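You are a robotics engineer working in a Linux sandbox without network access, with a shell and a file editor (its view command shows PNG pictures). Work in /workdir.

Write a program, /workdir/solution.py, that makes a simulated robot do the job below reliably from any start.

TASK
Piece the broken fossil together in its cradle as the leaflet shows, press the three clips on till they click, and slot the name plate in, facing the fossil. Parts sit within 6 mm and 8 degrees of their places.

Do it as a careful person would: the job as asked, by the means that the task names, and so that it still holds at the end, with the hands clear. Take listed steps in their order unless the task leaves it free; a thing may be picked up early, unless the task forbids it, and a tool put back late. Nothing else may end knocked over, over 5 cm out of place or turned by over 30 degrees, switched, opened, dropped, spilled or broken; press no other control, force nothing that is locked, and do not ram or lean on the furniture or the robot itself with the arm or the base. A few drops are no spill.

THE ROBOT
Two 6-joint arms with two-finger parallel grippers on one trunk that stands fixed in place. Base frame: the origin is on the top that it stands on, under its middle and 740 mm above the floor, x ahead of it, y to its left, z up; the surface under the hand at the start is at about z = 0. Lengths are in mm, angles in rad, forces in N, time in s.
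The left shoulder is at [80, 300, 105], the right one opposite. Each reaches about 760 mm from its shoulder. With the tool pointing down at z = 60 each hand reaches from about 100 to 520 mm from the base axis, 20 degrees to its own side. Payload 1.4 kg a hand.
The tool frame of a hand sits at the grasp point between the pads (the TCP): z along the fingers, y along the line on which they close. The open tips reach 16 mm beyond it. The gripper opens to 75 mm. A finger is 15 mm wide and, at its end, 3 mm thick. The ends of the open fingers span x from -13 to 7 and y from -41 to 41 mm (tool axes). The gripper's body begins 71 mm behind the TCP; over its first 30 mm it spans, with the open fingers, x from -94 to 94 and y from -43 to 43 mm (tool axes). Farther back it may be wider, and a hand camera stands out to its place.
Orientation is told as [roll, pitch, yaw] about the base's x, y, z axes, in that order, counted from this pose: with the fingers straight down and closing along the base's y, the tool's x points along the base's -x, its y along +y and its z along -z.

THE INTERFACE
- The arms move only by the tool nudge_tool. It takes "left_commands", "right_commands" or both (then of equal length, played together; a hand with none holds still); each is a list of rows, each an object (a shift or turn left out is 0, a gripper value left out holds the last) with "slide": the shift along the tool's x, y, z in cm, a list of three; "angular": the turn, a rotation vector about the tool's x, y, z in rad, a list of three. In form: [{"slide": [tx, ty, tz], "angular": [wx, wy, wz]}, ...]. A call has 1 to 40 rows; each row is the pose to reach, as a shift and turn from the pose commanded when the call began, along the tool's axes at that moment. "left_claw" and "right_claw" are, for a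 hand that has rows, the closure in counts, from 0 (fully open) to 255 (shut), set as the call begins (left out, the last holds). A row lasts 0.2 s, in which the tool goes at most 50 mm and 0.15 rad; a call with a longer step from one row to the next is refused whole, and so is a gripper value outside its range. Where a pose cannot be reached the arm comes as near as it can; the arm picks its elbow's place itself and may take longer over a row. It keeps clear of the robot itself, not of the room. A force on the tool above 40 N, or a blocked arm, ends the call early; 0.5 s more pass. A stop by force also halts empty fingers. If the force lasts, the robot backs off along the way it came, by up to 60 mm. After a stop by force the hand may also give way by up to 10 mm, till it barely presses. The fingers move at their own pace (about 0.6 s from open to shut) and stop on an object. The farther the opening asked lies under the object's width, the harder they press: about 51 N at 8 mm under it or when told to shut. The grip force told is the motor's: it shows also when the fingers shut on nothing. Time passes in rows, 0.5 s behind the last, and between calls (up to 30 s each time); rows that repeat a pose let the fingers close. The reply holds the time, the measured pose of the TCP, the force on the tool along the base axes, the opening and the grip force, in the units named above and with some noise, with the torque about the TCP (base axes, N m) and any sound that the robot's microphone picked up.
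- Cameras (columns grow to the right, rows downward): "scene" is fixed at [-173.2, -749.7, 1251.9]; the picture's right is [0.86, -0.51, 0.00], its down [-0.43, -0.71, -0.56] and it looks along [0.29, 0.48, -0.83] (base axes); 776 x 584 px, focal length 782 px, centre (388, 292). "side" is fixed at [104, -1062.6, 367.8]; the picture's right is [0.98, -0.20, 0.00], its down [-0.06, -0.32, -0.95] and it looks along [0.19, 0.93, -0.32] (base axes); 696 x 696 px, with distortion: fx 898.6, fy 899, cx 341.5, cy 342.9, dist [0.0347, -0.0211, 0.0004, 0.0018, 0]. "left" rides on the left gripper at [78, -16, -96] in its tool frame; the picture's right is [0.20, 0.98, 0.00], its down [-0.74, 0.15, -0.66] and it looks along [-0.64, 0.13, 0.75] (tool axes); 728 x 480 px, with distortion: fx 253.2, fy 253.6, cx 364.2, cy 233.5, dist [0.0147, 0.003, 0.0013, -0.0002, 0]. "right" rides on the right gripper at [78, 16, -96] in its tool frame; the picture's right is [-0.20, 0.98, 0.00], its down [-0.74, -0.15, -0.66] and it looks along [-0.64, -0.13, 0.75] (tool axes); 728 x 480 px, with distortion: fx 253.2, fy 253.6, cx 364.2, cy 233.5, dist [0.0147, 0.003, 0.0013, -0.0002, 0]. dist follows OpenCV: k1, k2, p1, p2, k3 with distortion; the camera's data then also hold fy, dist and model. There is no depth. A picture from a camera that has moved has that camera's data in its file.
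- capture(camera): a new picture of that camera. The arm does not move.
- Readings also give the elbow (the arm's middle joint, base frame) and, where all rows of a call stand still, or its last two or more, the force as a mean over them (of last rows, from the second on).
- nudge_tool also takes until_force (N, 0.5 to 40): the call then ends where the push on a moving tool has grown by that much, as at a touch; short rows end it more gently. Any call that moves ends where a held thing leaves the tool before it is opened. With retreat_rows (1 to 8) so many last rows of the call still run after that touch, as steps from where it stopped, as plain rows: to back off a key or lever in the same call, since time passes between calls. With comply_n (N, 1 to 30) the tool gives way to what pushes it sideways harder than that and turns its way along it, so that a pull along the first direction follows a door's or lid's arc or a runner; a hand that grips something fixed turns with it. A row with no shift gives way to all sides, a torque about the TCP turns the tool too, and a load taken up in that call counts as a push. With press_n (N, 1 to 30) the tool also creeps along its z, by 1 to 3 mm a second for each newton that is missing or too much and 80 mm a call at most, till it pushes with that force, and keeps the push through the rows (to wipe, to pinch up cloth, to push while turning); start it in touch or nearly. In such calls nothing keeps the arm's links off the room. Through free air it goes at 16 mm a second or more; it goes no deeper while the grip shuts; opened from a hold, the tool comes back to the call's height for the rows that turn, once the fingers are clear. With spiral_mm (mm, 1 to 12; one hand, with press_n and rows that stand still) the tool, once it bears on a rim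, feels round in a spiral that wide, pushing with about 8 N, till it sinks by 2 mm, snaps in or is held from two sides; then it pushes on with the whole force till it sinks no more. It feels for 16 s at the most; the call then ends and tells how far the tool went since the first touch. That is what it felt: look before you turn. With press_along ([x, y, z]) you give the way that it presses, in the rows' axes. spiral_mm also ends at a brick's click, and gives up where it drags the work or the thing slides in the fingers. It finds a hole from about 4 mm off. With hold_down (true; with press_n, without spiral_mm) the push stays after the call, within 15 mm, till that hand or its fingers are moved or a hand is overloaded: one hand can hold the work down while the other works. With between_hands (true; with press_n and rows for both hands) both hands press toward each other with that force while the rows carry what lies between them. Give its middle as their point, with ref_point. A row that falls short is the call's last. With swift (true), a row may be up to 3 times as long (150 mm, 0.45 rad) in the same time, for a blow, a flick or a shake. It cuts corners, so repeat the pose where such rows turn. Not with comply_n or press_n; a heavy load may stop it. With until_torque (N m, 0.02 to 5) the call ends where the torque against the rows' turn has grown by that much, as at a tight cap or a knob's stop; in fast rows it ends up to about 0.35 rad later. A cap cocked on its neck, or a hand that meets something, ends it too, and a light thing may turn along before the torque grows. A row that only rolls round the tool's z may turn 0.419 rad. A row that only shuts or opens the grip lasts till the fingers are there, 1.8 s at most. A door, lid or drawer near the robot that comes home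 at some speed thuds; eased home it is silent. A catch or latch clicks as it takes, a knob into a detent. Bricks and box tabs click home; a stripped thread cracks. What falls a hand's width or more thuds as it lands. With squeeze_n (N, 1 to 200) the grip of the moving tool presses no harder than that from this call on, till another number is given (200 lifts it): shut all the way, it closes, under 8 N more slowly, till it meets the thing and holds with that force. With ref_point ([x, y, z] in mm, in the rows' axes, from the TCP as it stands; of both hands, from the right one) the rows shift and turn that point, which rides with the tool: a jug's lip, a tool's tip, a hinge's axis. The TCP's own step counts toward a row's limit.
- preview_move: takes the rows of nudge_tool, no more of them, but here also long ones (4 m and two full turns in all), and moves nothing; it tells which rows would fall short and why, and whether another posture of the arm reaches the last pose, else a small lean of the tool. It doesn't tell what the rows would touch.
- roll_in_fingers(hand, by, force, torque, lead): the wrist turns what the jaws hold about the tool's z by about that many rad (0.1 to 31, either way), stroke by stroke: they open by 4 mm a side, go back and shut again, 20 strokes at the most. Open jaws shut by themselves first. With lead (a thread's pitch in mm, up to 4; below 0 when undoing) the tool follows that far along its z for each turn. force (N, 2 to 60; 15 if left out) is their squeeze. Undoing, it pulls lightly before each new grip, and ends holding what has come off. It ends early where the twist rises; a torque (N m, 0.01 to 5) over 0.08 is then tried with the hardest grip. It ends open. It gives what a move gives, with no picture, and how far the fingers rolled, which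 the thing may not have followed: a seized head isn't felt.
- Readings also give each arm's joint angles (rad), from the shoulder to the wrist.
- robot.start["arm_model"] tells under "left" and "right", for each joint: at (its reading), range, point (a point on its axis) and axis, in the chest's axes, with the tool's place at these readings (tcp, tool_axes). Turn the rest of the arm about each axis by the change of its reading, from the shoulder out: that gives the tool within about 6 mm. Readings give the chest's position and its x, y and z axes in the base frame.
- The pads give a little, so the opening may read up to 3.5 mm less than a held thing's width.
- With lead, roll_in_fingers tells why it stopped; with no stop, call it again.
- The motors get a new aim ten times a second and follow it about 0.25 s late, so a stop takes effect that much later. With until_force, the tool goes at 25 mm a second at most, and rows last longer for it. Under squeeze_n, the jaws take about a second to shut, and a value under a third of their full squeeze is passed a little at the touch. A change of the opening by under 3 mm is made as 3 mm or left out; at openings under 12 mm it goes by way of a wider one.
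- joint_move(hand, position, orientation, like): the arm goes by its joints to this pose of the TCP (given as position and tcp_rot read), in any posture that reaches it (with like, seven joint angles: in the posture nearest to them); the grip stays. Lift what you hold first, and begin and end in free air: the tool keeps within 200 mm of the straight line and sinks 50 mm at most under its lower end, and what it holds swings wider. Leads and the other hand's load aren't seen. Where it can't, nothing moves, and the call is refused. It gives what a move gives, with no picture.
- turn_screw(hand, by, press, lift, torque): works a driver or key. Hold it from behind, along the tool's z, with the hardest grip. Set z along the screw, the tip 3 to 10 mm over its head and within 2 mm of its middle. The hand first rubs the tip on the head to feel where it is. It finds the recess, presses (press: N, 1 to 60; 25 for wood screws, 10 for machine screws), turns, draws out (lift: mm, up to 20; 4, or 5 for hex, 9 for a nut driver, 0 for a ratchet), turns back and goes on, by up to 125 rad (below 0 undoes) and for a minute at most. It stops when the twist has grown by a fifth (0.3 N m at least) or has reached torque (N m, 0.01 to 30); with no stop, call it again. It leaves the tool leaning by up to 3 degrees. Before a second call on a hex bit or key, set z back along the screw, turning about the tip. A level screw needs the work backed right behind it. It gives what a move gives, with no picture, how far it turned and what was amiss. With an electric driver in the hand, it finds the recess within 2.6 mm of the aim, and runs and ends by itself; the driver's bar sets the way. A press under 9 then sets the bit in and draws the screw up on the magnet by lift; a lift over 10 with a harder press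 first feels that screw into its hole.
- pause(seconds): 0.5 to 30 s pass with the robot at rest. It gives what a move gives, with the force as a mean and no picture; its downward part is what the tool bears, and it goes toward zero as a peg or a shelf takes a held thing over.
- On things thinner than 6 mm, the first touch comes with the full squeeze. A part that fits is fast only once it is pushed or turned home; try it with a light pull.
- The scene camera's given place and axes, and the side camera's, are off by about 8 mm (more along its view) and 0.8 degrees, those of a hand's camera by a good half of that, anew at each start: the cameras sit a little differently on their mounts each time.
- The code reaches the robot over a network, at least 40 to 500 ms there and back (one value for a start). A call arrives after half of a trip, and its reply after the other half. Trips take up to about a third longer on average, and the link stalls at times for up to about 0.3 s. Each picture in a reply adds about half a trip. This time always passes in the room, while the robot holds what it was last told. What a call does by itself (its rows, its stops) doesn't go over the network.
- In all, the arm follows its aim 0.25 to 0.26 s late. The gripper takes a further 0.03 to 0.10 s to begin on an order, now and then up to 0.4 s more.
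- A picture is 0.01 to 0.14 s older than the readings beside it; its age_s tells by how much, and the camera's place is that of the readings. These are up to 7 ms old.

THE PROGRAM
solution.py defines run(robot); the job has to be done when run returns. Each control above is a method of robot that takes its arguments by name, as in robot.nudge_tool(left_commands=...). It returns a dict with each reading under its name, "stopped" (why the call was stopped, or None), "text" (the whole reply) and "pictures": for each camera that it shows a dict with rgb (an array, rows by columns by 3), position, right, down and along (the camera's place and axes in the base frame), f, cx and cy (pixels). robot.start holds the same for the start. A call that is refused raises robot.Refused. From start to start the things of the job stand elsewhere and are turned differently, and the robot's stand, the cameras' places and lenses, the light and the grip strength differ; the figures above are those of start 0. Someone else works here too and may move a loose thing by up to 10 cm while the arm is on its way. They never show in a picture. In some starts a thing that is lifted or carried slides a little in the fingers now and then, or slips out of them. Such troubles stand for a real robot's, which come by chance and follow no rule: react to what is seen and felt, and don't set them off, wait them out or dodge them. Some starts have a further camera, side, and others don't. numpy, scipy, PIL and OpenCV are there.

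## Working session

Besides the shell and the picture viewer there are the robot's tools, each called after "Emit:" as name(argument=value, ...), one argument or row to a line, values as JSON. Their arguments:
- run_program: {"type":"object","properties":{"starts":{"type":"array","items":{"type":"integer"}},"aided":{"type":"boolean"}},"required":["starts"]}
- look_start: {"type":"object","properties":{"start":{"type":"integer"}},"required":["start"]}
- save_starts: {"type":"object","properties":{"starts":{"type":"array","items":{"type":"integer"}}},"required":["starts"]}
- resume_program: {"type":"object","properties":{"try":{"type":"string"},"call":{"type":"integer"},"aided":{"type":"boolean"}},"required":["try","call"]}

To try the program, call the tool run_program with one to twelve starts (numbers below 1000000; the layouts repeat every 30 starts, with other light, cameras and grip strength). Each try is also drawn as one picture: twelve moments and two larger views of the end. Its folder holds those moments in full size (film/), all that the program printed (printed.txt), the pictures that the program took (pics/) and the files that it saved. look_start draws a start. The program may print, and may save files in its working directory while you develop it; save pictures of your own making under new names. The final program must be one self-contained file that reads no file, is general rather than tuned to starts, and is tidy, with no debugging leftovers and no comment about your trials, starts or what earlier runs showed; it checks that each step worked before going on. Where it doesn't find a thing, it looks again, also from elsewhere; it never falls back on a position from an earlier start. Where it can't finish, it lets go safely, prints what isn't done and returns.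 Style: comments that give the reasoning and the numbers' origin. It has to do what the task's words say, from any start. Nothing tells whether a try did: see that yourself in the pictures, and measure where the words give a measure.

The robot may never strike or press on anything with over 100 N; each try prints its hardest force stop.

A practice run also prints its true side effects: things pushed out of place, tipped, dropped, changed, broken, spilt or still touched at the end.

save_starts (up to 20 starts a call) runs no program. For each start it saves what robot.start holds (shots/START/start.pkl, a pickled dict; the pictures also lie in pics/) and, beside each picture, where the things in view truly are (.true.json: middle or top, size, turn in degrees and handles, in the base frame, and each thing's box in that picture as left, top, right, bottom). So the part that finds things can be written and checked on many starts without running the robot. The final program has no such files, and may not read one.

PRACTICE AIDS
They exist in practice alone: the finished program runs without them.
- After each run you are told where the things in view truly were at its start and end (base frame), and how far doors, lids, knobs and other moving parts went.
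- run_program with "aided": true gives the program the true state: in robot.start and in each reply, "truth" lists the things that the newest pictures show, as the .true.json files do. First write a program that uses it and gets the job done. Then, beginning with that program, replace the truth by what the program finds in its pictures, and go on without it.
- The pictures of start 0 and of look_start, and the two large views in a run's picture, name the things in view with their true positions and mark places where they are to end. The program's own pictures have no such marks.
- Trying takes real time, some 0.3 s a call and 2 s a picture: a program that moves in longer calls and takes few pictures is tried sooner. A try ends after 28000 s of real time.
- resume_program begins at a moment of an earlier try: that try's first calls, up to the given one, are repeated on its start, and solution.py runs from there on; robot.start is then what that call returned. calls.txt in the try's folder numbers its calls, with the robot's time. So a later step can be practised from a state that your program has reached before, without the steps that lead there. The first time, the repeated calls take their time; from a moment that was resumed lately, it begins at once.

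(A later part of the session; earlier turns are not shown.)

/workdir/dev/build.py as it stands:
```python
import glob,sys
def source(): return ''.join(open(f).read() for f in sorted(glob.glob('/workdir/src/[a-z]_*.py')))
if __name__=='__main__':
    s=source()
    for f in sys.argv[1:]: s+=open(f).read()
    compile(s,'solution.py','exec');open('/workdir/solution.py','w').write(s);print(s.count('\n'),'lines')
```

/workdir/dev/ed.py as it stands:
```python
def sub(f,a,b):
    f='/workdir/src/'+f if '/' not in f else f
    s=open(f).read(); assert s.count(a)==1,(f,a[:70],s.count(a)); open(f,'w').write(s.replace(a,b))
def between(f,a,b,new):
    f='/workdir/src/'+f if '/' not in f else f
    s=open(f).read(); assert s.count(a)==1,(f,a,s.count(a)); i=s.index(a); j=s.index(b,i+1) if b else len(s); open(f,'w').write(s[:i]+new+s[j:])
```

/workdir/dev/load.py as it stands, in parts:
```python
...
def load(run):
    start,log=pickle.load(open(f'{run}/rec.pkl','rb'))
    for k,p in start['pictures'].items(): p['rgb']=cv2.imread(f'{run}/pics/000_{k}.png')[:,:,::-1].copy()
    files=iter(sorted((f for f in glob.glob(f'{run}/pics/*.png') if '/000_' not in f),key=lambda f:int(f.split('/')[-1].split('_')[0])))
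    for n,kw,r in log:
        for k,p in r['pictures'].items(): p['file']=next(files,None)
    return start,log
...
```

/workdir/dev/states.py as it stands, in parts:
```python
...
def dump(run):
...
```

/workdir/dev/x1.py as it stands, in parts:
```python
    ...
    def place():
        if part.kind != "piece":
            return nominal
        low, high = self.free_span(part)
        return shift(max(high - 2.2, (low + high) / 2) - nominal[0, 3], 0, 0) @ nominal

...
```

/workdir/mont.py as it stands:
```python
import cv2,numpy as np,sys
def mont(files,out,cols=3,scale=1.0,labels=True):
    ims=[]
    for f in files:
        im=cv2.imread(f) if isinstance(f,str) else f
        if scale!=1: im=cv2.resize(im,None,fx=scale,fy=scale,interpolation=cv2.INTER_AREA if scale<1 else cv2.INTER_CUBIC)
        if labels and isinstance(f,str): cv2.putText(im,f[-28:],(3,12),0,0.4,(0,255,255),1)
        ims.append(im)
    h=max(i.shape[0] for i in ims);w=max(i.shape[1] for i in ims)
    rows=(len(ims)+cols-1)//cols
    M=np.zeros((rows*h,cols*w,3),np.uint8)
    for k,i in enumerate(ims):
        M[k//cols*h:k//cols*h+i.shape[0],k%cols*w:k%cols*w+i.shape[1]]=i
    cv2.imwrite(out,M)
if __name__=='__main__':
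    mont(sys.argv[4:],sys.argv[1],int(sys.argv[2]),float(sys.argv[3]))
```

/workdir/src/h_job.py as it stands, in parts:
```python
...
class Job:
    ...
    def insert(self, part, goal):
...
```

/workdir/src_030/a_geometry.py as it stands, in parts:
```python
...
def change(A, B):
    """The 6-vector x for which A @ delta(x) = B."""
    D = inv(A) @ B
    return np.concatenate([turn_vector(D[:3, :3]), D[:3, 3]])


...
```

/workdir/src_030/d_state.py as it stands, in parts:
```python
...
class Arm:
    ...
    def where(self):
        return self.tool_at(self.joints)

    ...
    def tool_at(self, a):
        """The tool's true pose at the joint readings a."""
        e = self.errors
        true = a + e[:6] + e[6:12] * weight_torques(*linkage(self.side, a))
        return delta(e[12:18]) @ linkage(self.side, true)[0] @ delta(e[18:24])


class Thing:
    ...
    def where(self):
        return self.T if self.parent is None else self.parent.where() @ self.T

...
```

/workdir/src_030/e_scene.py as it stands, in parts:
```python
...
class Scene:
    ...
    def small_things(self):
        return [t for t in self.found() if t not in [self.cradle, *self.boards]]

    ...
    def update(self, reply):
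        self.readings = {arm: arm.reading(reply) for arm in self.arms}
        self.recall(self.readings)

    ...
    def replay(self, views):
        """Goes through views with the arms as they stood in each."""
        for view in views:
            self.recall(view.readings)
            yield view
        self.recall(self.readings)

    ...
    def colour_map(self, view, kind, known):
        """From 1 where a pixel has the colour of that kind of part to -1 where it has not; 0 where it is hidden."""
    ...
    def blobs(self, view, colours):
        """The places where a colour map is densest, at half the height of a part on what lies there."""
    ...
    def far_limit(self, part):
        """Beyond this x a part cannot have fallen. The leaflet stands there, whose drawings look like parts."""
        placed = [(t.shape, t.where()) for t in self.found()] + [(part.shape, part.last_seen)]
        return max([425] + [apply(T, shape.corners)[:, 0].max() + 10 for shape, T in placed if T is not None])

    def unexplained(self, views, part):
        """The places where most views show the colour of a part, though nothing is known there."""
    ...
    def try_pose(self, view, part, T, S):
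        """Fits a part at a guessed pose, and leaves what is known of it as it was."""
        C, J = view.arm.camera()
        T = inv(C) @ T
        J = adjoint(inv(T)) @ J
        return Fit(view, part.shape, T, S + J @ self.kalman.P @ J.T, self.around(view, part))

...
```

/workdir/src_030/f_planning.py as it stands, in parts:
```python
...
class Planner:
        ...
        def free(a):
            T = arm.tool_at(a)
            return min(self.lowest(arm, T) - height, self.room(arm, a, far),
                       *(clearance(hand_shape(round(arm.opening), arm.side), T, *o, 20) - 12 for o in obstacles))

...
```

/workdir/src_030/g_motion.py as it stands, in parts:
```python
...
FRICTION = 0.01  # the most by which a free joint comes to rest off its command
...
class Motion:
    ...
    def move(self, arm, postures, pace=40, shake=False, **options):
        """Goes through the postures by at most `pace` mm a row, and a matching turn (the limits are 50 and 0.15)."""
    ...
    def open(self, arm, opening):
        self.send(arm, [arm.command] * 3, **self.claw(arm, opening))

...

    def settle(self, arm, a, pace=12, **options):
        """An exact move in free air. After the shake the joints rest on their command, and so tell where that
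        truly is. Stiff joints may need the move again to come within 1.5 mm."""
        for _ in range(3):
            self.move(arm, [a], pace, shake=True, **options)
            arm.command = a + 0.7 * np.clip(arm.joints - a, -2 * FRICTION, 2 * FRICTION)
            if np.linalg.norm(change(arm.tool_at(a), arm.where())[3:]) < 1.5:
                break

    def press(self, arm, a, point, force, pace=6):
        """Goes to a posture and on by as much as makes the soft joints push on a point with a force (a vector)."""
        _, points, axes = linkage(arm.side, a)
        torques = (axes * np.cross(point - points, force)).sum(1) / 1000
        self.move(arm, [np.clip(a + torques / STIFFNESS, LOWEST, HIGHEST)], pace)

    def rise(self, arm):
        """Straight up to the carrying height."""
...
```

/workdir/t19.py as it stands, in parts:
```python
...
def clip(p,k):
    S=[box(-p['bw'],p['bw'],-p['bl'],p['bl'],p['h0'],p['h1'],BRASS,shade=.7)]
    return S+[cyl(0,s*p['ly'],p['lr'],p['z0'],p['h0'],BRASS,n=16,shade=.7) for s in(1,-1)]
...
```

```bash
cd /workdir; cat > t96.py <<'E'
import sys,pickle,numpy as np
np.set_printoptions(precision=3,suppress=True,linewidth=170)
start,log=pickle.load(open('runs/'+sys.argv[1]+'/rec.pkl','rb')); a,b=map(int,sys.argv[2:4])
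for i,(n,kw,r) in enumerate(log,1):
    if a<=i<=b and n!='capture':
        h='left' if 'left_commands' in kw else 'right'
        print(i,h,len(kw[h+'_commands']),np.array(r[h+'_joint angles']),np.array(r[h+'_position']),np.array(r[h+'_contact_force']).round(1),np.array(r[h+'_moment']).round(2),[l[:150] for l in r['text'].split('\n') if not l.startswith(('left','right','chest','taken','time_s'))])
E
python t96.py 024_start96 253 263; python t96.py 025_start66 270 278; python t96.py 023_start66 308 316;  grep -n "LOWEST\|HIGHEST" src/*.py | head; sed -n '/^def spare_travel/,/^def \|^class /p;/^def raised/,/^def \|^class /p' src/*.py | head -50
```

```text
253 right 17 [0.445 0.731 0.    0.941 1.445 1.459 0.571] [416.2 -83.1  98.7] [-2.7 -1.1 -1.4] [ 0.09 -0.16 -0.01] []
255 right 12 [0.45  0.794 0.    0.93  1.44  1.459 0.576] [417.6 -80.5  76.4] [ 0.4  0.2 -0.9] [ 0.09 -0.13  0.03] []
256 right 10 [0.447 0.792 0.    0.942 1.442 1.456 0.578] [415.1 -82.   74.7] [ 1.3  0.8 -0.6] [ 0.06 -0.22 -0.03] []
257 right 10 [0.447 0.789 0.    0.929 1.44  1.456 0.578] [418.4 -80.4  78.6] [-2.4  0.2 -2. ] [ 0.15 -0.22  0.02] []
259 right 11 [0.447 0.787 0.    1.009 1.443 1.459 0.576] [401.8 -88.8  63.5] [-1.  -0.3 -0.2] [ 0.03 -0.08 -0.05] []
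260 right 10 [0.445 0.791 0.    1.018 1.433 1.457 0.574] [402.2 -89.5  59.6] [0.7 0.1 0.1] [ 0.   -0.02  0.01] []
261 right 10 [0.447 0.794 0.    0.998 1.435 1.456 0.576] [405.2 -86.5  62.3] [-0.9 -1.  -0.6] [-0.01 -0.02  0.01] []
263 right 7 [0.447 0.792 0.    1.031 1.391 1.454 0.576] [407.6 -85.6  54. ] [1.6 1.6 0. ] [-0.03  0.02  0.02] []
270 right 12 [0.454 0.785 0.    0.946 1.44  1.464 0.578] [414.  -81.1  76.2] [-1.2 -0.7 -1.3] [ 0.1  -0.12  0.03] []
271 right 10 [0.45  0.798 0.    0.93  1.44  1.47  0.581] [418.  -81.3  74.3] [6.8 2.7 0.2] [ 0.06 -0.15 -0.02] []
272 right 10 [0.454 0.782 0.    0.951 1.443 1.466 0.579] [412.7 -81.8  76.7] [-0.3  0.7  0. ] [ 0.08 -0.22  0.03] []
274 right 11 [0.452 0.782 0.    1.011 1.44  1.468 0.579] [401.7 -88.4  64.2] [-0.7 -1.1  0.2] [ 0.07 -0.04  0.02] []
275 right 10 [0.454 0.792 0.    1.005 1.44  1.466 0.583] [402.1 -87.   61. ] [1.3 1.3 0.2] [0.03 0.01 0.01] []
276 right 10 [0.454 0.782 0.    1.012 1.424 1.464 0.583] [404.6 -85.9  63.1] [1.8 0.9 1.1] [0.02 0.02 0.03] []
278 right 7 [0.452 0.789 0.    1.038 1.384 1.464 0.583] [407.1 -84.9  53.2] [0.6 0.8 1.3] [-0.01  0.01 -0.01] []
309 right 12 [0.454 0.798 0.    0.927 1.438 1.47  0.585] [418.5 -79.4  74.8] [ 0.7 -1.  -0.9] [ 0.08 -0.21  0.  ] []
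310 right 10 [0.449 0.794 0.    0.93  1.44  1.468 0.579] [418.3 -82.   76.1] [ 0.6  0.1 -0.2] [ 0.1  -0.2   0.04] []
311 right 10 [0.456 0.785 0.    0.944 1.442 1.464 0.583] [414.  -80.2  76.6] [ 0.2  0.3 -1.4] [ 0.12 -0.17 -0.01] []
313 right 11 [0.454 0.782 0.    1.011 1.442 1.466 0.581] [401.2 -87.6  64.7] [-0.6 -0.1 -1. ] [ 0.01 -0.06 -0.04] []
314 right 10 [0.454 0.791 0.    0.998 1.442 1.464 0.579] [402.9 -86.3  63.6] [ 1.7  0.8 -0.7] [ 0.04 -0.05  0.04] []
315 right 10 [0.45  0.792 0.    1.002 1.429 1.464 0.579] [405.8 -86.6  61.9] [1.  1.1 0.3] [0.   0.02 0.01] []
src/a_geometry.py:109:LOWEST = np.array([-2.58, -1.535, -0.95, -3.106, -1.535, -2.059])
src/a_geometry.py:110:HIGHEST = np.array([2.58, 2.059, 1.483, -0.035, 1.535, 2.059])
src/a_geometry.py:114:    return np.minimum(a - LOWEST, HIGHEST - a).min()
src/g_motion.py:82:        self.move(arm, [np.clip(a + torques / STIFFNESS, LOWEST, HIGHEST)], pace)
def spare_travel(a):
    return np.minimum(a - LOWEST, HIGHEST - a).min()


def arm_foot(side):
def raised(arm, T, height, lean, pivot=None):
    """The joints for a tool pose moved up by a height, and how far the tool then leans outward about the
    pivot (or its tips); None if out of reach. The reach shrinks with height, so from 8 mm on it may lean more.
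    The first 25 mm go along the pads' plane, so that slanting fingers pass the part between them."""
    pivot = apply(T, [0, 0, TIP]) if pivot is None else pivot
    axis = unit(np.cross(pivot - arm_foot(arm.side), UP))
    way = np.r_[-T[:2, 1] * T[2, 1] / max(1 - T[2, 1] ** 2, 0.25) * min(height, 25), height]
    for angle in np.arange(0, lean + 0.008 * max(0, height - 8) + 1e-6, 0.02):
        a = arm.solve(pose(turn(angle * axis), pivot + way) @ shift(*-pivot) @ T, MARGIN)
        if a is not None:
            return a, angle
    return None


class Planner:
```

```bash
cd /workdir; sed -n '100,164p' src/a_geometry.py; grep -n "def reading" -A12 src/d_state.py; grep -n "def solve" -A14 src/d_state.py; grep -n "MARGIN" src/*.py; python - <<'E'
import pickle
s,l=pickle.load(open('/workdir/runs/024_start96/rec.pkl','rb'))
print([ (j['range'],j['at']) for j in s['arm_model']['right']['joints']] if 'joints' in s['arm_model']['right'] else s['arm_model']['right'])
E
```

```text
# ----------------------------------------------------------------------------------- kinematics

# Link sizes and joint ranges are those of robot.start["arm_model"], with the joints counted so that
# all are 0 with the upper arm upright, the forearm level and the fingers down. The elbow's range is
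# cut short of its full stretch.
SIDES = {"left": 1, "right": -1}
UPPER_ARM, FOREARM, WRIST = 264.0, np.array([245.0, 0.0, 60.0]), 74.0
WRIST_TO_TCP = np.array([44.0, 0.0, 166.3])
LOWEST = np.array([-2.58, -1.535, -0.95, -3.106, -1.535, -2.059])
HIGHEST = np.array([2.58, 2.059, 1.483, -0.035, 1.535, 2.059])


def spare_travel(a):
    return np.minimum(a - LOWEST, HIGHEST - a).min()


def arm_foot(side):
    return np.array([60.0, 300.0 * side, 105.0])


def linkage(side, a):
    """The tool's pose, and a point on each joint's axis and that axis, at the joint angles a."""
    foot, R = arm_foot(side), rz(a[0])
    across = R[:, 1]
    shoulder = foot + 20 * R[:, 0]
    elbow = shoulder + UPPER_ARM * (R @ ry(a[1]))[:, 2]
    wrist = elbow + R @ ry(a[1] + a[2]) @ FOREARM
    R = R @ ry(a[1] + a[2] + a[3])
    knuckle = wrist - WRIST * R[:, 2]
    S = R @ rx(a[4]) @ rz(a[5]) @ DOWN
    return (pose(S, knuckle + S @ WRIST_TO_TCP), np.array([foot, shoulder, elbow, wrist, knuckle, knuckle]),
            np.array([UP, across, across, across, R[:, 0], -S[:, 2]]))


def jacobian(T, points, axes):
    """How the tool's pose changes with each joint."""
    return np.hstack([axes @ T[:3, :3], np.cross(axes, T[:3, 3] - points) @ T[:3, :3]]).T


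def joint_angles(side, T):
    """The joint angles for a tool pose, elbow up, whatever their ranges. Too far a pose stretches the elbow."""
    w = T[:3, 3] - T[:3, :3] @ WRIST_TO_TCP - arm_foot(side)
    base = math.atan2(w[1], w[0])
    M = rz(-base) @ T[:3, :3] @ DOWN
    pitch = math.atan2(M[0, 2], M[2, 2])
    x, z = math.hypot(w[0], w[1]) - 20 + WRIST * math.sin(pitch), w[2] + WRIST * math.cos(pitch)
    d = math.hypot(x, z)
    c = (UPPER_ARM ** 2 + d * d - FOREARM @ FOREARM) / (2 * UPPER_ARM * d)
    shoulder = math.atan2(x, z) - math.acos(max(-1, min(1, c)))
    fore = (math.atan2(UPPER_ARM * math.cos(shoulder) - z, x - UPPER_ARM * math.sin(shoulder))
            + math.atan2(FOREARM[2], FOREARM[0]))
    return np.array([base, shoulder, fore - shoulder, pitch - fore, math.asin(max(-1, min(1, -M[1, 2]))),
                     math.atan2(M[1, 0], M[1, 1])])


# Rough masses (kg) of upper arm, forearm, wrist, knuckle and hand, and which of them each joint bears.
BORNE = np.array([1.4, 1.0, 0.45, 0.35, 0.8]) * np.triu(np.ones((6, 5)), -1)


def weight_torques(T, points, axes):
    """The torque (N m) that the arm's own weight puts on each joint."""
    centres = np.vstack([(points[1:4] + points[2:5]) / 2, points[4], apply(T, [-35, 0, -105])])
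    lever = BORNE @ centres - BORNE.sum(1)[:, None] * points
    return 9.81e-3 * (lever[:, 0] * axes[:, 1] - lever[:, 1] * axes[:, 0])
48:    def reading(self, reply):
49-        roll, pitch, yaw = reply[self.name + "_tcp_rot"]
50-        return pose(rz(yaw) @ ry(pitch) @ rx(roll) @ DOWN, reply[self.name + "_position"]), reply[self.name + "_width"]
51-
52-    def take(self, tool, opening):
53-        """What is known of a posture's own error fades over about a radian of joint travel, and a little
54-        with any move or touch."""
55-        joints = joint_angles(self.side, tool)
56-        travel = np.linalg.norm(joints - self.joints)
57-        kept = math.exp(-2 * travel ** 2 - travel / 3 - min(3 * travel, 0.03))
58-        rest, P = slice(self.slot.start + 18, self.slot.start + 24), self.kalman.P
59-        self.errors[18:24] *= kept
60-        P[rest, :] *= kept
91:    def solve(self, T, margin):
92-        """The joint readings at which the tool truly has the pose T; None unless `margin` within their ranges."""
93-        e = self.errors
94-        true = joint_angles(self.side, inv(delta(e[12:18])) @ T @ inv(delta(e[18:24])))
95-        a = true - e[:6]
96-        if spare_travel(a) < margin - 0.06:
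97-            return None
98-        for _ in range(2):
99-            a = true - e[:6] - e[6:12] * weight_torques(*linkage(self.side, a))
100-        return a if spare_travel(a) >= margin else None
101-
102-    def tool_at(self, a):
103-        """The tool's true pose at the joint readings a."""
104-        e = self.errors
105-        true = a + e[:6] + e[6:12] * weight_torques(*linkage(self.side, a))
src/f_planning.py:10:MARGIN = 0.03  # kept from the joints' limits, for corrections
src/f_planning.py:90:        a = arm.solve(pose(turn(angle * axis), pivot + way) @ shift(*-pivot) @ T, MARGIN)
{'at': [0.00593, 0.46391, 0.0, 1.2884, 1.41302, 1.56643, 0.00925], 'range': [[-2.58309, 3.01942], [-1.53589, 2.05949], [0.0, 0.0], [0.03491, 3.05433], [-1.53589, 1.53589], [0.03491, 3.10669], [-2.05949, 2.05949]], 'point': [[60.0, -300.0, -40.9], [80.0, -299.9, 0.0], [80.0, -299.9, 0.0], [198.1, -299.2, 236.1], [449.9, -297.7, 250.9], [487.7, -297.5, 176.0], [447.3, -297.5, 141.7]], 'axis': [[0.0, 0.0, 1.0], [-0.0059, 1.0, 0.0], [0.0, 0.0, 0.0], [-0.0059, 1.0, 0.0], [-0.0059, 1.0, 0.0], [-0.9997, -0.0059, 0.0237], [-0.0237, 0.0042, -0.9997]], 'slides': [False, False, False, False, False, False, False], 'tcp': [400.2, -296.9, 11.7], 'tool_axes': [[-0.9997, 0.0034, 0.0237], [0.0035, 1.0, 0.0041], [-0.0237, 0.0042, -0.9997]]}
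```

```bash
cd /workdir; cat > t97.py <<'E'
import sys,glob,pickle,re,numpy as np
import matplotlib; matplotlib.use('Agg'); import matplotlib.pyplot as plt
E
python -c "import matplotlib" 2>&1 | tail -1; cat > t97.py <<'E'
import sys,glob,pickle,re,numpy as np
np.set_printoptions(precision=2,suppress=True,linewidth=170)
ALL=[];BAD=[]
for run in sorted(glob.glob('runs/02[1-8]_*')+glob.glob('runs/030_*')):
    try: start,log=pickle.load(open(run+'/rec.pkl','rb'))
    except Exception as e: continue
    miss={int(l.split()[0]):[float(x) for x in re.findall(r'-?\d+',l.split('] [')[1])] for l in open(run+'/trace.txt') if 'settle miss' in l}
    for i,(n,kw,r) in enumerate(log,1):
        if n=='nudge_tool':
            h='left' if 'left_commands' in kw else 'right'; q=np.array(r[h+'_joint angles']); s=1 if h=='left' else -1
            ALL.append((s,*q[4:],np.linalg.norm(r[h+'_moment'])))
            if i in miss and np.abs(miss[i]).max()>24: BAD.append((run[5:],i,h,q[[0,1,3,4,5,6]],miss[i]))
A=np.array(ALL); pickle.dump(A,open('/tmp/A.pkl','wb')); print(len(A),len(BAD))
for b in BAD[:40]: print(*b)
for s in (1,-1):
    print('side',s,[(round(float(lo),1),round(float(A[(A[:,0]==s)&(A[:,3]>=lo)&(A[:,3]<lo+.2),1].max(initial=0)),3)) for lo in np.arange(-2,2,.2)])
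E
python t97.py
```

```text
ModuleNotFoundError: No module named 'matplotlib'
17255 10
021_start62 148 right [ 1.24  0.95  0.68  1.42  1.45 -0.82] [-1.0, 13.0, -40.0, 21.0, 2.0, -0.0]
021_start66 130 left [0.96 0.85 0.78 1.47 1.56 0.88] [-3.0, -19.0, 26.0, -16.0, 2.0, 1.0]
021_start76 78 right [0.75 0.9  0.74 1.37 1.63 0.54] [0.0, 5.0, -25.0, 13.0, -1.0, 1.0]
023_start66 311 right [0.46 0.79 0.94 1.44 1.46 0.58] [3.0, -4.0, 9.0, -46.0, 1.0, -2.0]
024_start96 257 right [0.45 0.79 0.93 1.44 1.46 0.58] [0.0, -1.0, -7.0, -50.0, -0.0, -0.0]
024_start98 433 left [ 0.65 -0.09  2.13  0.67  1.49 -0.22] [6.0, -56.0, -29.0, 69.0, 15.0, 6.0]
024_start98 497 left [ 0.64  0.33  1.59  1.28  1.61 -0.22] [1.0, 3.0, 31.0, -22.0, -3.0, -6.0]
025_start66 272 right [0.45 0.78 0.95 1.44 1.47 0.58] [1.0, -3.0, 7.0, -40.0, 1.0, -0.0]
028_start103 209 left [1.29 0.89 0.7  1.4  1.83 1.23] [1.0, -10.0, 35.0, -19.0, -3.0, -3.0]
030_start104 259 left [ 0.92  0.93  0.68  1.34  1.22 -1.07] [-2.0, 11.0, -31.0, 16.0, 2.0, 4.0]
side 1 [(-2.0, 1.482), (-1.8, 1.531), (-1.6, 1.511), (-1.4, 1.449), (-1.2, 1.466), (-1.0, 1.442), (-0.8, 1.497), (-0.6, 1.51), (-0.4, 1.524), (-0.2, 1.534), (-0.0, 1.522), (0.2, 1.508), (0.4, 1.501), (0.6, 1.501), (0.8, 1.517), (1.0, 1.496), (1.2, 1.497), (1.4, 1.497), (1.6, 1.518), (1.8, 1.508)]
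side -1 [(-2.0, 1.497), (-1.8, 1.503), (-1.6, 1.497), (-1.4, 1.496), (-1.2, 1.504), (-1.0, 1.506), (-0.8, 1.496), (-0.6, 1.511), (-0.4, 1.499), (-0.2, 1.51), (-0.0, 1.496), (0.2, 1.503), (0.4, 1.511), (0.6, 1.499), (0.8, 1.503), (1.0, 1.506), (1.2, 1.485), (1.4, 1.485), (1.6, 1.534), (1.8, 1.496)]
```

```bash
cd /workdir; python - <<'E'
import pickle,numpy as np,cv2,glob,sys
sys.path.insert(0,'dev')
A=pickle.load(open('/tmp/A.pkl','rb'))
r5=np.where(A[:,0]<0,A[:,2],np.pi-A[:,2]); r6=np.where(A[:,0]<0,A[:,3],-A[:,3])
m=(abs(r5-1.46)<.06)&(abs(r6-.58)<.2); print(np.sort(A[m,1])[::-1][:40].round(3))
from load import load
s,log=load('runs/024_start96')
ims=[cv2.imread(list(log[i-1][2]['pictures'].values())[0]['file']) for i in (254,258)]
print(log[257][2]['time_s'],sorted(f.split('/')[-1] for f in glob.glob('runs/024_start96/film/*')))
f=cv2.imread(sorted(glob.glob('runs/024_start96/film/*'))[0])
a=cv2.imread('runs/024_start96/pics/000_scene.png')
cv2.imwrite('v/a.png',np.hstack([ims[1],cv2.resize(a,(638,480))]))
E
sed -n '/    def far_edge/,/    def /p;/    def above/,/    def /p;/    def outline/,/    def /p' src/f_planning.py | head -60
```

```text
[1.511 1.51  1.489 1.489 1.485 1.477 1.475 1.475 1.468 1.464 1.461 1.459
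 1.459 1.456 1.456 1.454 1.454 1.449 1.445 1.445 1.443 1.443 1.443 1.443
 1.443 1.443 1.442 1.442 1.442 1.442 1.442 1.442 1.44  1.44  1.44  1.44
 1.44  1.44  1.44  1.438]
    def outline(self, arm):
        """The corners of a hand and its load, in the tool's frame."""
        part, corners = self.scene.held(arm), hand_shape(round(arm.opening), arm.side).corners
        return corners if part is None else np.vstack([corners, apply(part.T, part.shape.corners)])

    def lowest(self, arm, T):
    def above(self, arm, T, lean, corners):
        """Like `raised`, till the corners (tool's frame) are at carrying height. Leaning takes some of it back."""
        height, tool, level = 0, T, self.carrying_height() + 2
        for _ in range(2):
            height += max(0, level - apply(tool, corners)[:, 2].min())
            posture = raised(arm, T, height, lean)
            if posture is None:
                break
            tool = arm.tool_at(posture[0])
        return posture

    def far_edge(self, point):
    def far_edge(self, point):
        """The leaflet stands behind all things, so it is at least this far off at a point of the work."""
        under = [t for t in [self.scene.cradle, *self.scene.boards]
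                 if t.T is not None and (abs(apply(inv(t.T), point))[:2] < t.shape.high[:2] + 20).all()]
        return 30 + max([point[0] + 20] + [apply(t.T, t.shape.corners)[:, 0].max() for t in under])

    def room(self, arm, a, far):Traceback (most recent call last):
  File "<stdin>", line 9, in <module>
KeyError: 'time_s'
```

View /workdir/v/a.png

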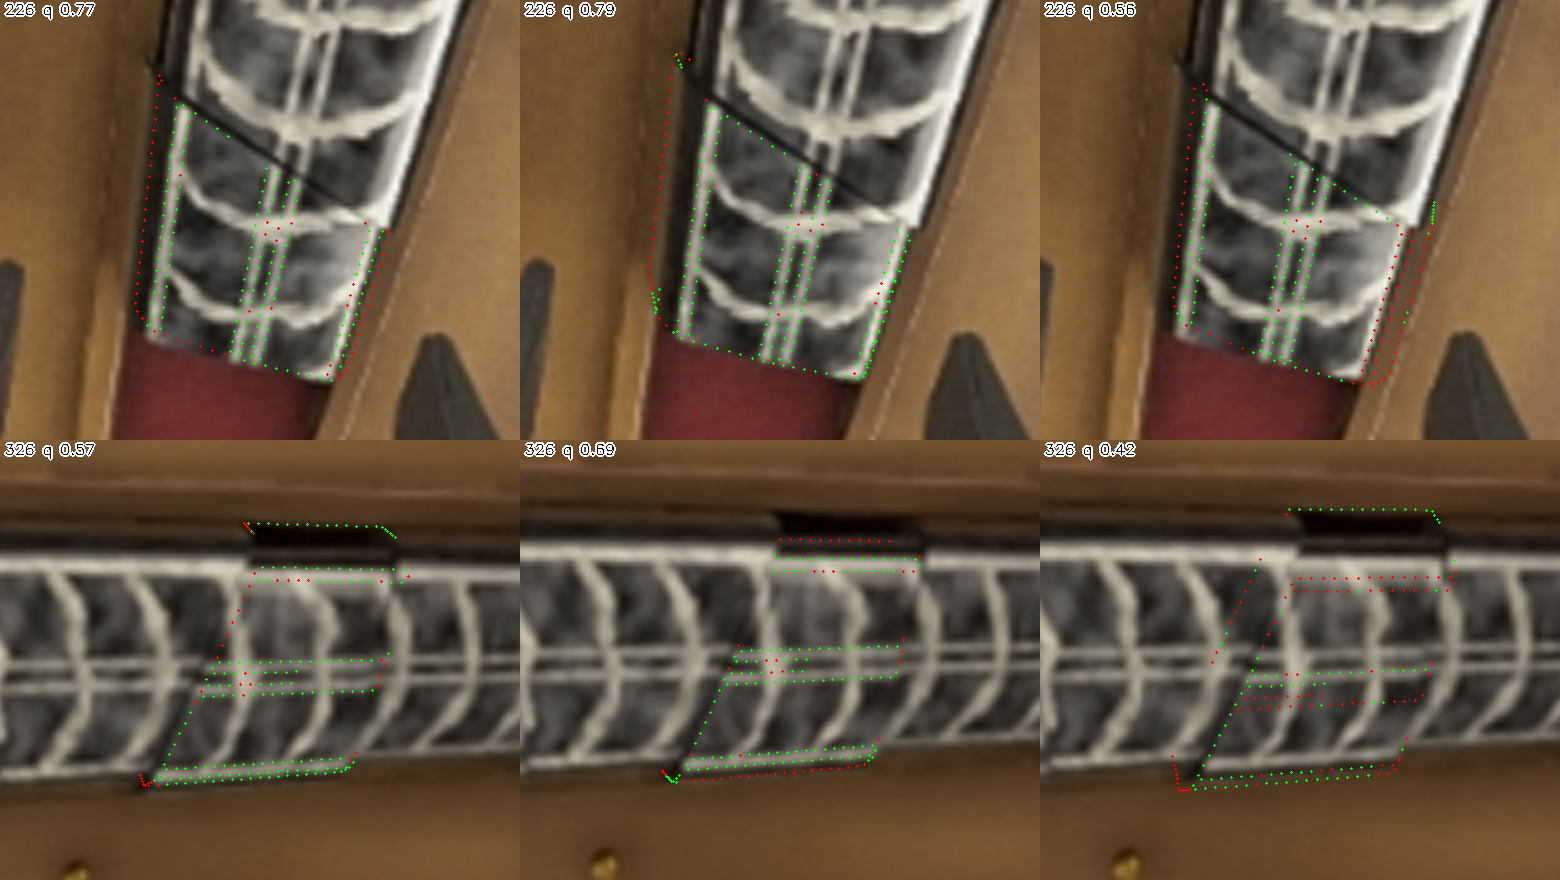

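```bash
cd /workdir; python - <<'E'
import pickle,numpy as np,cv2,glob,sys
sys.path.insert(0,'dev')
A=pickle.load(open('/tmp/A.pkl','rb'))
r5=np.where(A[:,0]<0,A[:,2],np.pi-A[:,2]); r6=np.where(A[:,0]<0,A[:,3],-A[:,3])
m=(abs(r5-1.46)<.06)&(abs(r6-.58)<.2)&(A[:,1]>1.46); print(np.c_[A[m,0],A[m,1],r5[m],r6[m]].round(2).tolist())
from load import load
s,log=load('runs/024_start96')
im=cv2.imread(list(log[257][2]['pictures'].values())[0]['file'])
a=cv2.imread('runs/024_start96/pics/000_scene.png')
cv2.imwrite('v/a.png',cv2.resize(np.hstack([im,cv2.resize(a,(638,480))]),None,fx=.8,fy=.8,interpolation=cv2.INTER_AREA))
E
```

```text
[[1.0, 1.51, 1.5, 0.55], [-1.0, 1.48, 1.52, 0.52], [-1.0, 1.49, 1.48, 0.42], [-1.0, 1.49, 1.48, 0.41], [-1.0, 1.48, 1.48, 0.55], [-1.0, 1.48, 1.52, 0.58], [-1.0, 1.51, 1.49, 0.58], [-1.0, 1.48, 1.49, 0.56], [-1.0, 1.46, 1.48, 0.56], [1.0, 1.46, 1.48, 0.57], [-1.0, 1.47, 1.49, 0.57]]
```

View /workdir/v/a.png

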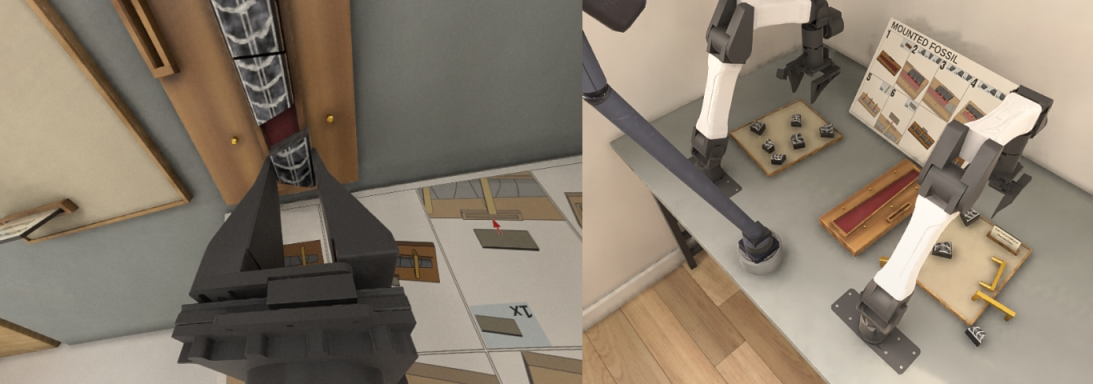

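```bash
cd /workdir; sed -n '/    def colour_map/,/    def try_pose/p;/    def search_fallen/,/    def confirm/p' src/e_scene.py; sed -n '/    def viewpoints/,/^    def [a-u]/p' src/f_planning.py | head -32
```

```text
    def colour_map(self, view, kind, known):
        """From 1 where a pixel has the colour of that kind of part to -1 where it has not; 0 where it is hidden."""
        hues = self.hues(view)
        if kind == "clip":  # yellower than wood; glare may be anything
            match = np.maximum(ramp(hues[..., 1] - hues[..., 0], 0.14, 0.28), 0.5 * ramp(view.image[..., 1], 215, 235))
            match = cv2.morphologyEx(match, cv2.MORPH_CLOSE, np.ones((5, 5)))
        else:  # dark, and not red like the felt
            match = ramp(view.lightness(), 0.68, 0.52) * ramp(hues[..., 0], 0.35, 0.2)
        return (2 * match - 1) * self.bare(view, known)

    def blobs(self, view, colours):
        """The places where a colour map is densest, at half the height of a part on what lies there."""
        eye, z = view.arm.camera()[0][:3, 3], 20.0
        xs = np.arange(*TABLE_X, 2.0)
        ys = np.arange(max(TABLE_Y[0], eye[1] - 330), min(TABLE_Y[1], eye[1] + 330), 2.0)
        density = cv2.GaussianBlur(np.maximum(self.from_above(view, colours, z, xs, ys), 0), (0, 0), 5.5)
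        rows, columns = np.nonzero((density == cv2.dilate(density, np.ones((19, 19)))) & (density > 0.3))
        rays = [r for r in np.c_[xs[columns], ys[rows], np.full(len(rows), z)] - eye if np.linalg.norm(r) < -1.8 * r[2]]
        places = [eye + r * (self.floor(eye + r)[0] + 11 - eye[2]) / r[2] for r in rays]
        return [place for place in places if np.linalg.norm(POSTS - place[:2], axis=1).min() > 85]

    def far_limit(self, part):
        """Beyond this x a part cannot have fallen. The leaflet stands there, whose drawings look like parts."""
        placed = [(t.shape, t.where()) for t in self.found()] + [(part.shape, part.last_seen)]
        return max([425] + [apply(T, shape.corners)[:, 0].max() + 10 for shape, T in placed if T is not None])

    def unexplained(self, views, part):
        """The places where most views show the colour of a part, though nothing is known there."""
        known, limit, places = self.small_things(), self.far_limit(part), []
        spots = [spot for view in self.replay(views)
                 for spot in self.blobs(view, self.colour_map(view, part.kind, known)) if spot[0] < limit]
        for spot in sorted(spots, key=lambda p: -sum(np.linalg.norm(p - other) < 20 for other in spots)):
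            if all(np.linalg.norm(spot - place) > 50 for place in places):
                places.append(spot)
        return places[:4]

    def try_pose(self, view, part, T, S):
    def search_fallen(self, views, part, place):
        """Looks within 70 mm of a place for a part that may lie anyhow. Its faces look much alike, so a pose
        counts only if it fits in views from several sides."""
        spots = place + np.mgrid[-70:71:2.5, -70:71:2.5, :1].reshape(3, -1).T
        spots[:, 0] = np.minimum(spots[:, 0], self.far_limit(part))
        fresh = [self.news(view, part.kind) for view in self.replay(views)]
        guesses, promise = self.scan(views, fresh, part, spots, rests(part.shape), 30)
        tries = [self.judge(views, fresh, part, *self.resting(part, T, 0.1, 2.5)) for T in guesses]
        if max(score for score, _ in tries) < 0.75:
            guesses, _ = self.scan(views, fresh, part, spots[np.argsort(-promise)[:400]], WEDGED, 20)
            tries += [self.judge(views, fresh, part, T, spread(0.15, 3)) for T in guesses]
        score, T = max(tries, key=lambda t: t[0])
        # The plate's edges are crisp, and the leaflet is full of boxes like it, so it has to fit better.
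        if score > (0.6 if part is self.plate else SEEN):
            # The plate's outline is the same upside down. It is taken to have fallen by the shorter turn.
            if part is self.plate and part.last_seen is not None:
                flipped = T @ pose(ry(np.pi), 2 * PLATE.centre)
                T = min(T, flipped, key=lambda way: np.linalg.norm(change(part.last_seen, way)[:3]))
            part.put(T, spread(0.04, 2))
            self.calibrate((view, part) for view in views)

    def confirm(self, view, part):
    def viewpoints(self, place, arms, axis):
        """Postures from which a camera looks down steeply on a place, the best first: from along an axis if given."""
        options, yaws = [], (0, 0.7, -0.7, 1.4, -1.4, 1.9, -1.9)
        for arm, yaw, pitch, back in itertools.product(arms, yaws, (0, 0.3), (35, -15)):
            x, y, _ = place - arm_foot(arm.side)
            T = pose(rz(math.atan2(y, x) + yaw) @ ry(pitch) @ DOWN, place) @ shift(-back, 0, 0)
            T = shift(*-(130 * T[:3, 2] / -T[2, 2])) @ T
            posture = raised(arm, T, 0, 0.5, place)
            if posture and self.room(arm, posture[0], self.far_edge(place)) > 0:
                if self.lowest(arm, arm.tool_at(posture[0])) > self.carrying_height():
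                    askew = 0 if axis is None else abs(T[:3, 1] @ axis)
                    cost = 0.2 * abs(yaw) + pitch + 2 * posture[1] + 0.3 * (back < 0) + 2 * askew ** 2
                    options.append((cost, arm, posture[0]))
        return [option[1:] for option in sorted(options, key=lambda o: o[0])]

    def gaps(self, shape, T, but):
```

```bash
cd /workdir/dev; cat > e27.py <<'E'
from ed import *
between('g_motion.py','    def settle(','    def press(','''    def settle(self, arm, a, pace=12, **options):
        """An exact move in free air. After the shake the joints rest on their command, and so tell where that
        truly is. Stiff joints may need the move again to come within 1.5 mm."""
        learnt = np.zeros(6)
        for _ in range(3):
            self.move(arm, [a], pace, shake=True, **options)
            arm.command = a + 0.7 * np.clip(arm.joints - a, -2 * FRICTION, 2 * FRICTION)
            learnt += arm.command - a
            miss = np.linalg.norm(change(arm.tool_at(a), arm.where())[3:])
            if miss < 1.5:
                return
        # A joint that is held back tells nothing of its command, and would overshoot as soon as it comes free.
        if miss > 6:
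            arm.command = arm.command - learnt * (abs(arm.joints - a) > 3 * FRICTION)

''')
between('e_scene.py','    def unexplained(','    def try_pose(','''    def unexplained(self, views, part):
        """The places where most views show the colour of a part, though nothing is known there. Beyond the far
        limit three views must agree closely: a drawing on the leaflet seems to lie elsewhere from each side."""
        def votes(place, reach):
            return sum(np.linalg.norm(place - spot) < reach for spot in spots)

        known, limit, places = self.small_things(), self.far_limit(part), []
        spots = [spot for view in self.replay(views)
                 for spot in self.blobs(view, self.colour_map(view, part.kind, known))]
        for spot in sorted(spots, key=lambda p: -votes(p, 20)):
            if (spot[0] < limit or votes(spot, 8) >= 3) and all(np.linalg.norm(spot - p) > 50 for p in places):
                places.append(spot)
        return places[:4]

''')
sub('e_scene.py','np.minimum(spots[:, 0], self.far_limit(part))','np.minimum(spots[:, 0], max(self.far_limit(part), place[0] + 10))')
E
python e27.py; cd ..; awk 'length>120' src/*.py; python dev/build.py dev/trace.py dev/rec.py
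```

```text
2423 lines
```

Emit:
run_program(
  starts=[120,96,122],
  aided=true,
)

```text
start 120: the program ran to its end; ended at 946 s after 461 calls; force stops 0; side effects: none; picture: runs/032_start120/film.png
truly, at the start (base frame, mm): fossil cradle middle [295.0, -56.0, 18.0], turned -32.0 degrees; fossil piece middle [391.0, 243.0, 20.0], turned -50.0 degrees; fossil piece middle [255.0, -306.0, 20.0], turned -112.0 degrees; fossil piece middle [325.0, 244.0, 20.0], turned -165.0 degrees; fossil piece middle [288.0, 159.0, 20.0], turned 20.0 degrees; fossil piece middle [419.0, -310.0, 20.0], turned -74.0 degrees; fossil piece middle [230.0, 277.0, 20.0], turned -23.0 degrees; fossil piece middle [376.0, 146.0, 20.0], turned 170.0 degrees; fossil piece middle [328.0, -389.0, 20.0], turned -45.0 degrees; fossil piece middle [337.0, 303.0, 20.0], turned -88.0 degrees; name plate middle [429.0, -417.0, 32.0], turned -92.0 degrees; bridge clip middle [220.0, -426.0, 21.0], turned -96.0 degrees; bridge clip middle [403.0, -448.0, 21.0], turned 177.0 degrees; bridge clip middle [310.0, -565.0, 6.0], turned 107.0 degrees; clip board middle [336.0, -364.0, 9.0], turned -92.0 degrees; shard board middle [323.0, 214.0, 6.0], turned -89.0 degrees
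truly, at the end (base frame, mm): fossil cradle middle [295.0, -56.0, 18.0], turned -32.0 degrees; fossil piece middle [189.0, 0.0, 37.0], turned -32.0 degrees; fossil piece middle [213.0, -14.0, 37.0], turned -32.0 degrees; fossil piece middle [239.0, -31.0, 37.0], turned -32.0 degrees; fossil piece middle [268.0, -49.0, 37.0], turned -32.0 degrees; fossil piece middle [290.0, -63.0, 37.0], turned -32.0 degrees; fossil piece middle [319.0, -80.0, 37.0], turned -32.0 degrees; fossil piece middle [346.0, -97.0, 37.0], turned -32.0 degrees; fossil piece middle [370.0, -112.0, 37.0], turned -32.0 degrees; fossil piece middle [396.0, -129.0, 37.0], turned -32.0 degrees; name plate middle [324.0, -9.0, 49.0], turned -32.0 degrees; bridge clip middle [291.0, -63.0, 42.0], turned -32.0 degrees; bridge clip middle [212.0, -14.0, 42.0], turned -32.0 degrees; bridge clip middle [370.0, -112.0, 42.0], turned -32.0 degrees; clip board middle [336.0, -364.0, 9.0], turned -92.0 degrees; shard board middle [323.0, 214.0, 6.0], turned -89.0 degrees
42 Trying again: the piece 1 from the wide end slipped out.
177 Trying again: the piece 5 from the wide end is not under the fingers.
180 Trying again: the piece 5 from the wide end is not where it was.
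337 Trying again: the clip 1 slipped out.
461 The fossil is mounted.

start 96: the program ran to its end; ended at 879 s after 427 calls; force stops 0; side effects: none; picture: runs/032_start96/film.png
truly, at the start (base frame, mm): fossil cradle middle [315.0, -97.0, 18.0], turned 177.0 degrees; fossil piece middle [221.0, 205.0, 20.0], turned -48.0 degrees; fossil piece middle [197.0, -457.0, 11.0], turned -99.0 degrees; fossil piece middle [364.0, 296.0, 20.0], turned -134.0 degrees; fossil piece middle [236.0, 265.0, 20.0], turned 8.0 degrees; fossil piece middle [433.0, -274.0, 20.0], turned -7.0 degrees; fossil piece middle [258.0, 350.0, 20.0], turned -158.0 degrees; fossil piece middle [397.0, 197.0, 21.0], turned 54.0 degrees; fossil piece middle [308.0, -286.0, 20.0], turned -145.0 degrees; fossil piece middle [307.0, 226.0, 20.0], turned -24.0 degrees; name plate middle [430.0, -376.0, 32.0], turned -89.0 degrees; bridge clip middle [341.0, -404.0, 15.0], turned -73.0 degrees; bridge clip middle [269.0, -447.0, 21.0], turned 12.0 degrees; bridge clip middle [202.0, -243.0, 21.0], turned -149.0 degrees; shard board middle [310.0, 279.0, 6.0], turned -96.0 degrees; clip board middle [334.0, -327.0, 9.0], turned -89.0 degrees
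truly, at the end (base frame, mm): fossil cradle middle [315.0, -97.0, 18.0], turned 177.0 degrees; fossil piece middle [434.0, -96.0, 37.0], turned 177.0 degrees; fossil piece middle [407.0, -93.0, 37.0], turned 177.0 degrees; fossil piece middle [377.0, -93.0, 37.0], turned 177.0 degrees; fossil piece middle [341.0, -90.0, 37.0], turned 177.0 degrees; fossil piece middle [315.0, -89.0, 37.0], turned 177.0 degrees; fossil piece middle [281.0, -88.0, 37.0], turned 177.0 degrees; fossil piece middle [249.0, -85.0, 37.0], turned 177.0 degrees; fossil piece middle [222.0, -85.0, 37.0], turned 177.0 degrees; fossil piece middle [191.0, -82.0, 37.0], turned 177.0 degrees; name plate middle [312.0, -152.0, 49.0], turned 177.0 degrees; bridge clip middle [408.0, -94.0, 42.0], turned -3.0 degrees; bridge clip middle [222.0, -84.0, 42.0], turned 177.0 degrees; bridge clip middle [315.0, -89.0, 42.0], turned 177.0 degrees; shard board middle [310.0, 279.0, 6.0], turned -96.0 degrees; clip board middle [334.0, -327.0, 9.0], turned -89.0 degrees
427 The fossil is mounted.

start 122: the program ran to its end; ended at 972 s after 493 calls; force stops 0; side effects: none; picture: runs/032_start122/film.png
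truly, at the start (base frame, mm): fossil cradle middle [285.0, -208.0, 18.0], turned -173.0 degrees; fossil piece middle [409.0, 151.0, 20.0], turned 132.0 degrees; fossil piece middle [250.0, -350.0, 20.0], turned 2.0 degrees; fossil piece middle [389.0, 225.0, 20.0], turned 119.0 degrees; fossil piece middle [336.0, 105.0, 20.0], turned -174.0 degrees; fossil piece middle [431.0, -372.0, 20.0], turned -60.0 degrees; fossil piece middle [227.0, 150.0, 20.0], turned -59.0 degrees; fossil piece middle [417.0, 86.0, 20.0], turned 105.0 degrees; fossil piece middle [334.0, -365.0, 20.0], turned -93.0 degrees; fossil piece middle [324.0, 206.0, 20.0], turned -97.0 degrees; name plate middle [425.0, -485.0, 32.0], turned -90.0 degrees; bridge clip middle [238.0, -544.0, 21.0], turned 27.0 degrees; bridge clip middle [293.0, -481.0, 25.0], turned 180.0 degrees; bridge clip middle [207.0, -432.0, 21.0], turned 99.0 degrees; shard board middle [330.0, 155.0, 6.0], turned -83.0 degrees; clip board middle [330.0, -435.0, 9.0], turned -90.0 degrees
truly, at the end (base frame, mm): fossil cradle middle [285.0, -208.0, 18.0], turned -173.0 degrees; fossil piece middle [403.0, -187.0, 37.0], turned -173.0 degrees; fossil piece middle [375.0, -189.0, 37.0], turned -173.0 degrees; fossil piece middle [344.0, -193.0, 37.0], turned -173.0 degrees; fossil piece middle [310.0, -197.0, 37.0], turned -173.0 degrees; fossil piece middle [284.0, -200.0, 37.0], turned -173.0 degrees; fossil piece middle [250.0, -204.0, 37.0], turned -174.0 degrees; fossil piece middle [219.0, -207.0, 37.0], turned -174.0 degrees; fossil piece middle [191.0, -211.0, 37.0], turned -173.0 degrees; fossil piece middle [161.0, -214.0, 37.0], turned -173.0 degrees; name plate middle [291.0, -263.0, 49.0], turned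 -173.0 degrees; bridge clip middle [192.0, -211.0, 42.0], turned -173.0 degrees; bridge clip middle [284.0, -200.0, 42.0], turned -173.0 degrees; bridge clip middle [376.0, -189.0, 42.0], turned 7.0 degrees; clip board middle [330.0, -435.0, 9.0], turned -90.0 degrees; shard board middle [330.0, 155.0, 6.0], turned -83.0 degrees
273 Trying again: the piece 8 from the wide end slipped out.
493 The fossil is mounted.
```

```bash
cd /workdir; ls runs | tail -4; for s in 120 96 122; do echo "== $s"; python t95.py 032_start$s 'NOTHING' | python -c "
import sys,ast
o={}
for l in sys.stdin: o.update(ast.literal_eval(l.split('TRUE ')[1]))
print(dict(sorted(o.items())))"; grep -E 'FOUND|SEARCH AT' runs/032_start$s/trace.txt | cut -c1-90 | head -4; grep 'settle miss' runs/032_start$s/trace.txt | python -c "
import sys,re,numpy as np
for l in sys.stdin:
    v=[float(x) for x in re.findall(r'-?\d+\.\d+',l)]
    if np.linalg.norm(v)>4: print(l.strip())"; done; cat dev/sabotage.py | head -40
```

```text
031_start125
032_start120
032_start122
032_start96
== 120
{1: 1.6, 2: 2.1, 3: 1.6, 4: 1.8, 5: 2.4, 6: 2.7, 7: 3.0, 8: 2.1, 9: 1.5}
 42 SEARCH AT [325 310 10]
 44   FOUND [327 290 19] up [0.00 0.00 1.00] x [0.07 -1.00 0.00]
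337 SEARCH AT [323 -557 10]
339   FOUND [356 -552 5] up [-1.00 -0.00 0.00] x [0.00 0.00 -1.00]
== 96
{1: 1.9, 2: 2.3, 3: 3.2, 4: 3.2, 5: 3.3, 6: 3.7, 7: 2.0, 8: 2.3, 9: 2.2}
268     settle miss [8.4 4.0 -1.1] [0 -1 -4 -37 0 3]
289     settle miss [0.1 -1.1 -5.2] [-1 3 13 -9 -0 -2]
== 122
{1: 1.1, 2: 2.5, 3: 2.0, 4: 3.0, 5: 2.9, 6: 3.2, 7: 3.4, 8: 2.3, 9: 1.3}
273 SEARCH AT [304 -374 10]
275   FOUND [290 -372 19] up [-0.00 -0.00 1.00] x [0.65 0.76 -0.00]


_inst0 = _instrument
def _instrument(rec, echo=False):
    out = _inst0(rec, echo)
    rng = np.random.default_rng(int(abs(rec.start['left_position'][0] * 10 + rec.start['right_position'][2] * 1000)))
    todo = {'piece %d' % rng.integers(1, 5), 'piece %d' % rng.integers(5, 10), 'clip %d' % rng.integers(1, 4), 'name pl'}
    flag = {}
    old_insert, old_travel = Job.insert, Motion.travel
    def insert(j, part, goal):
        flag['on'] = part.name[:7] in todo
        try: return old_insert(j, part, goal)
        finally: flag['on'] = False
    def travel(m, arm, goal, far=0, opening=None):
        part = m.scene.held(arm)
        if part is None or not flag.get('on'): return old_travel(m, arm, goal, far, opening)
        todo.discard(part.name[:7]); flag['on'] = False
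        m.rise(arm); route = m.planner.route(arm, goal, max(far, m.planner.far_edge(arm.where()[:3, 3])))
        a = ([arm.command] + route)[-2]; f = rng.uniform(0.45, 0.95)
        m.move(arm, route[:-1] + [a + f * (goal - a)])
        print('SABOTAGE', part.name, 'f %.2f' % f, (inv(m.scene.cradle.T) @ part.where())[:3, 3].round())
        m.move(arm, [a + min(1, f + 0.12) * (goal - a)], 20, **m.claw(arm, arm.opening + 14))
        m.shut(arm, part)
    Job.insert, Motion.travel = insert, travel
    return out
```

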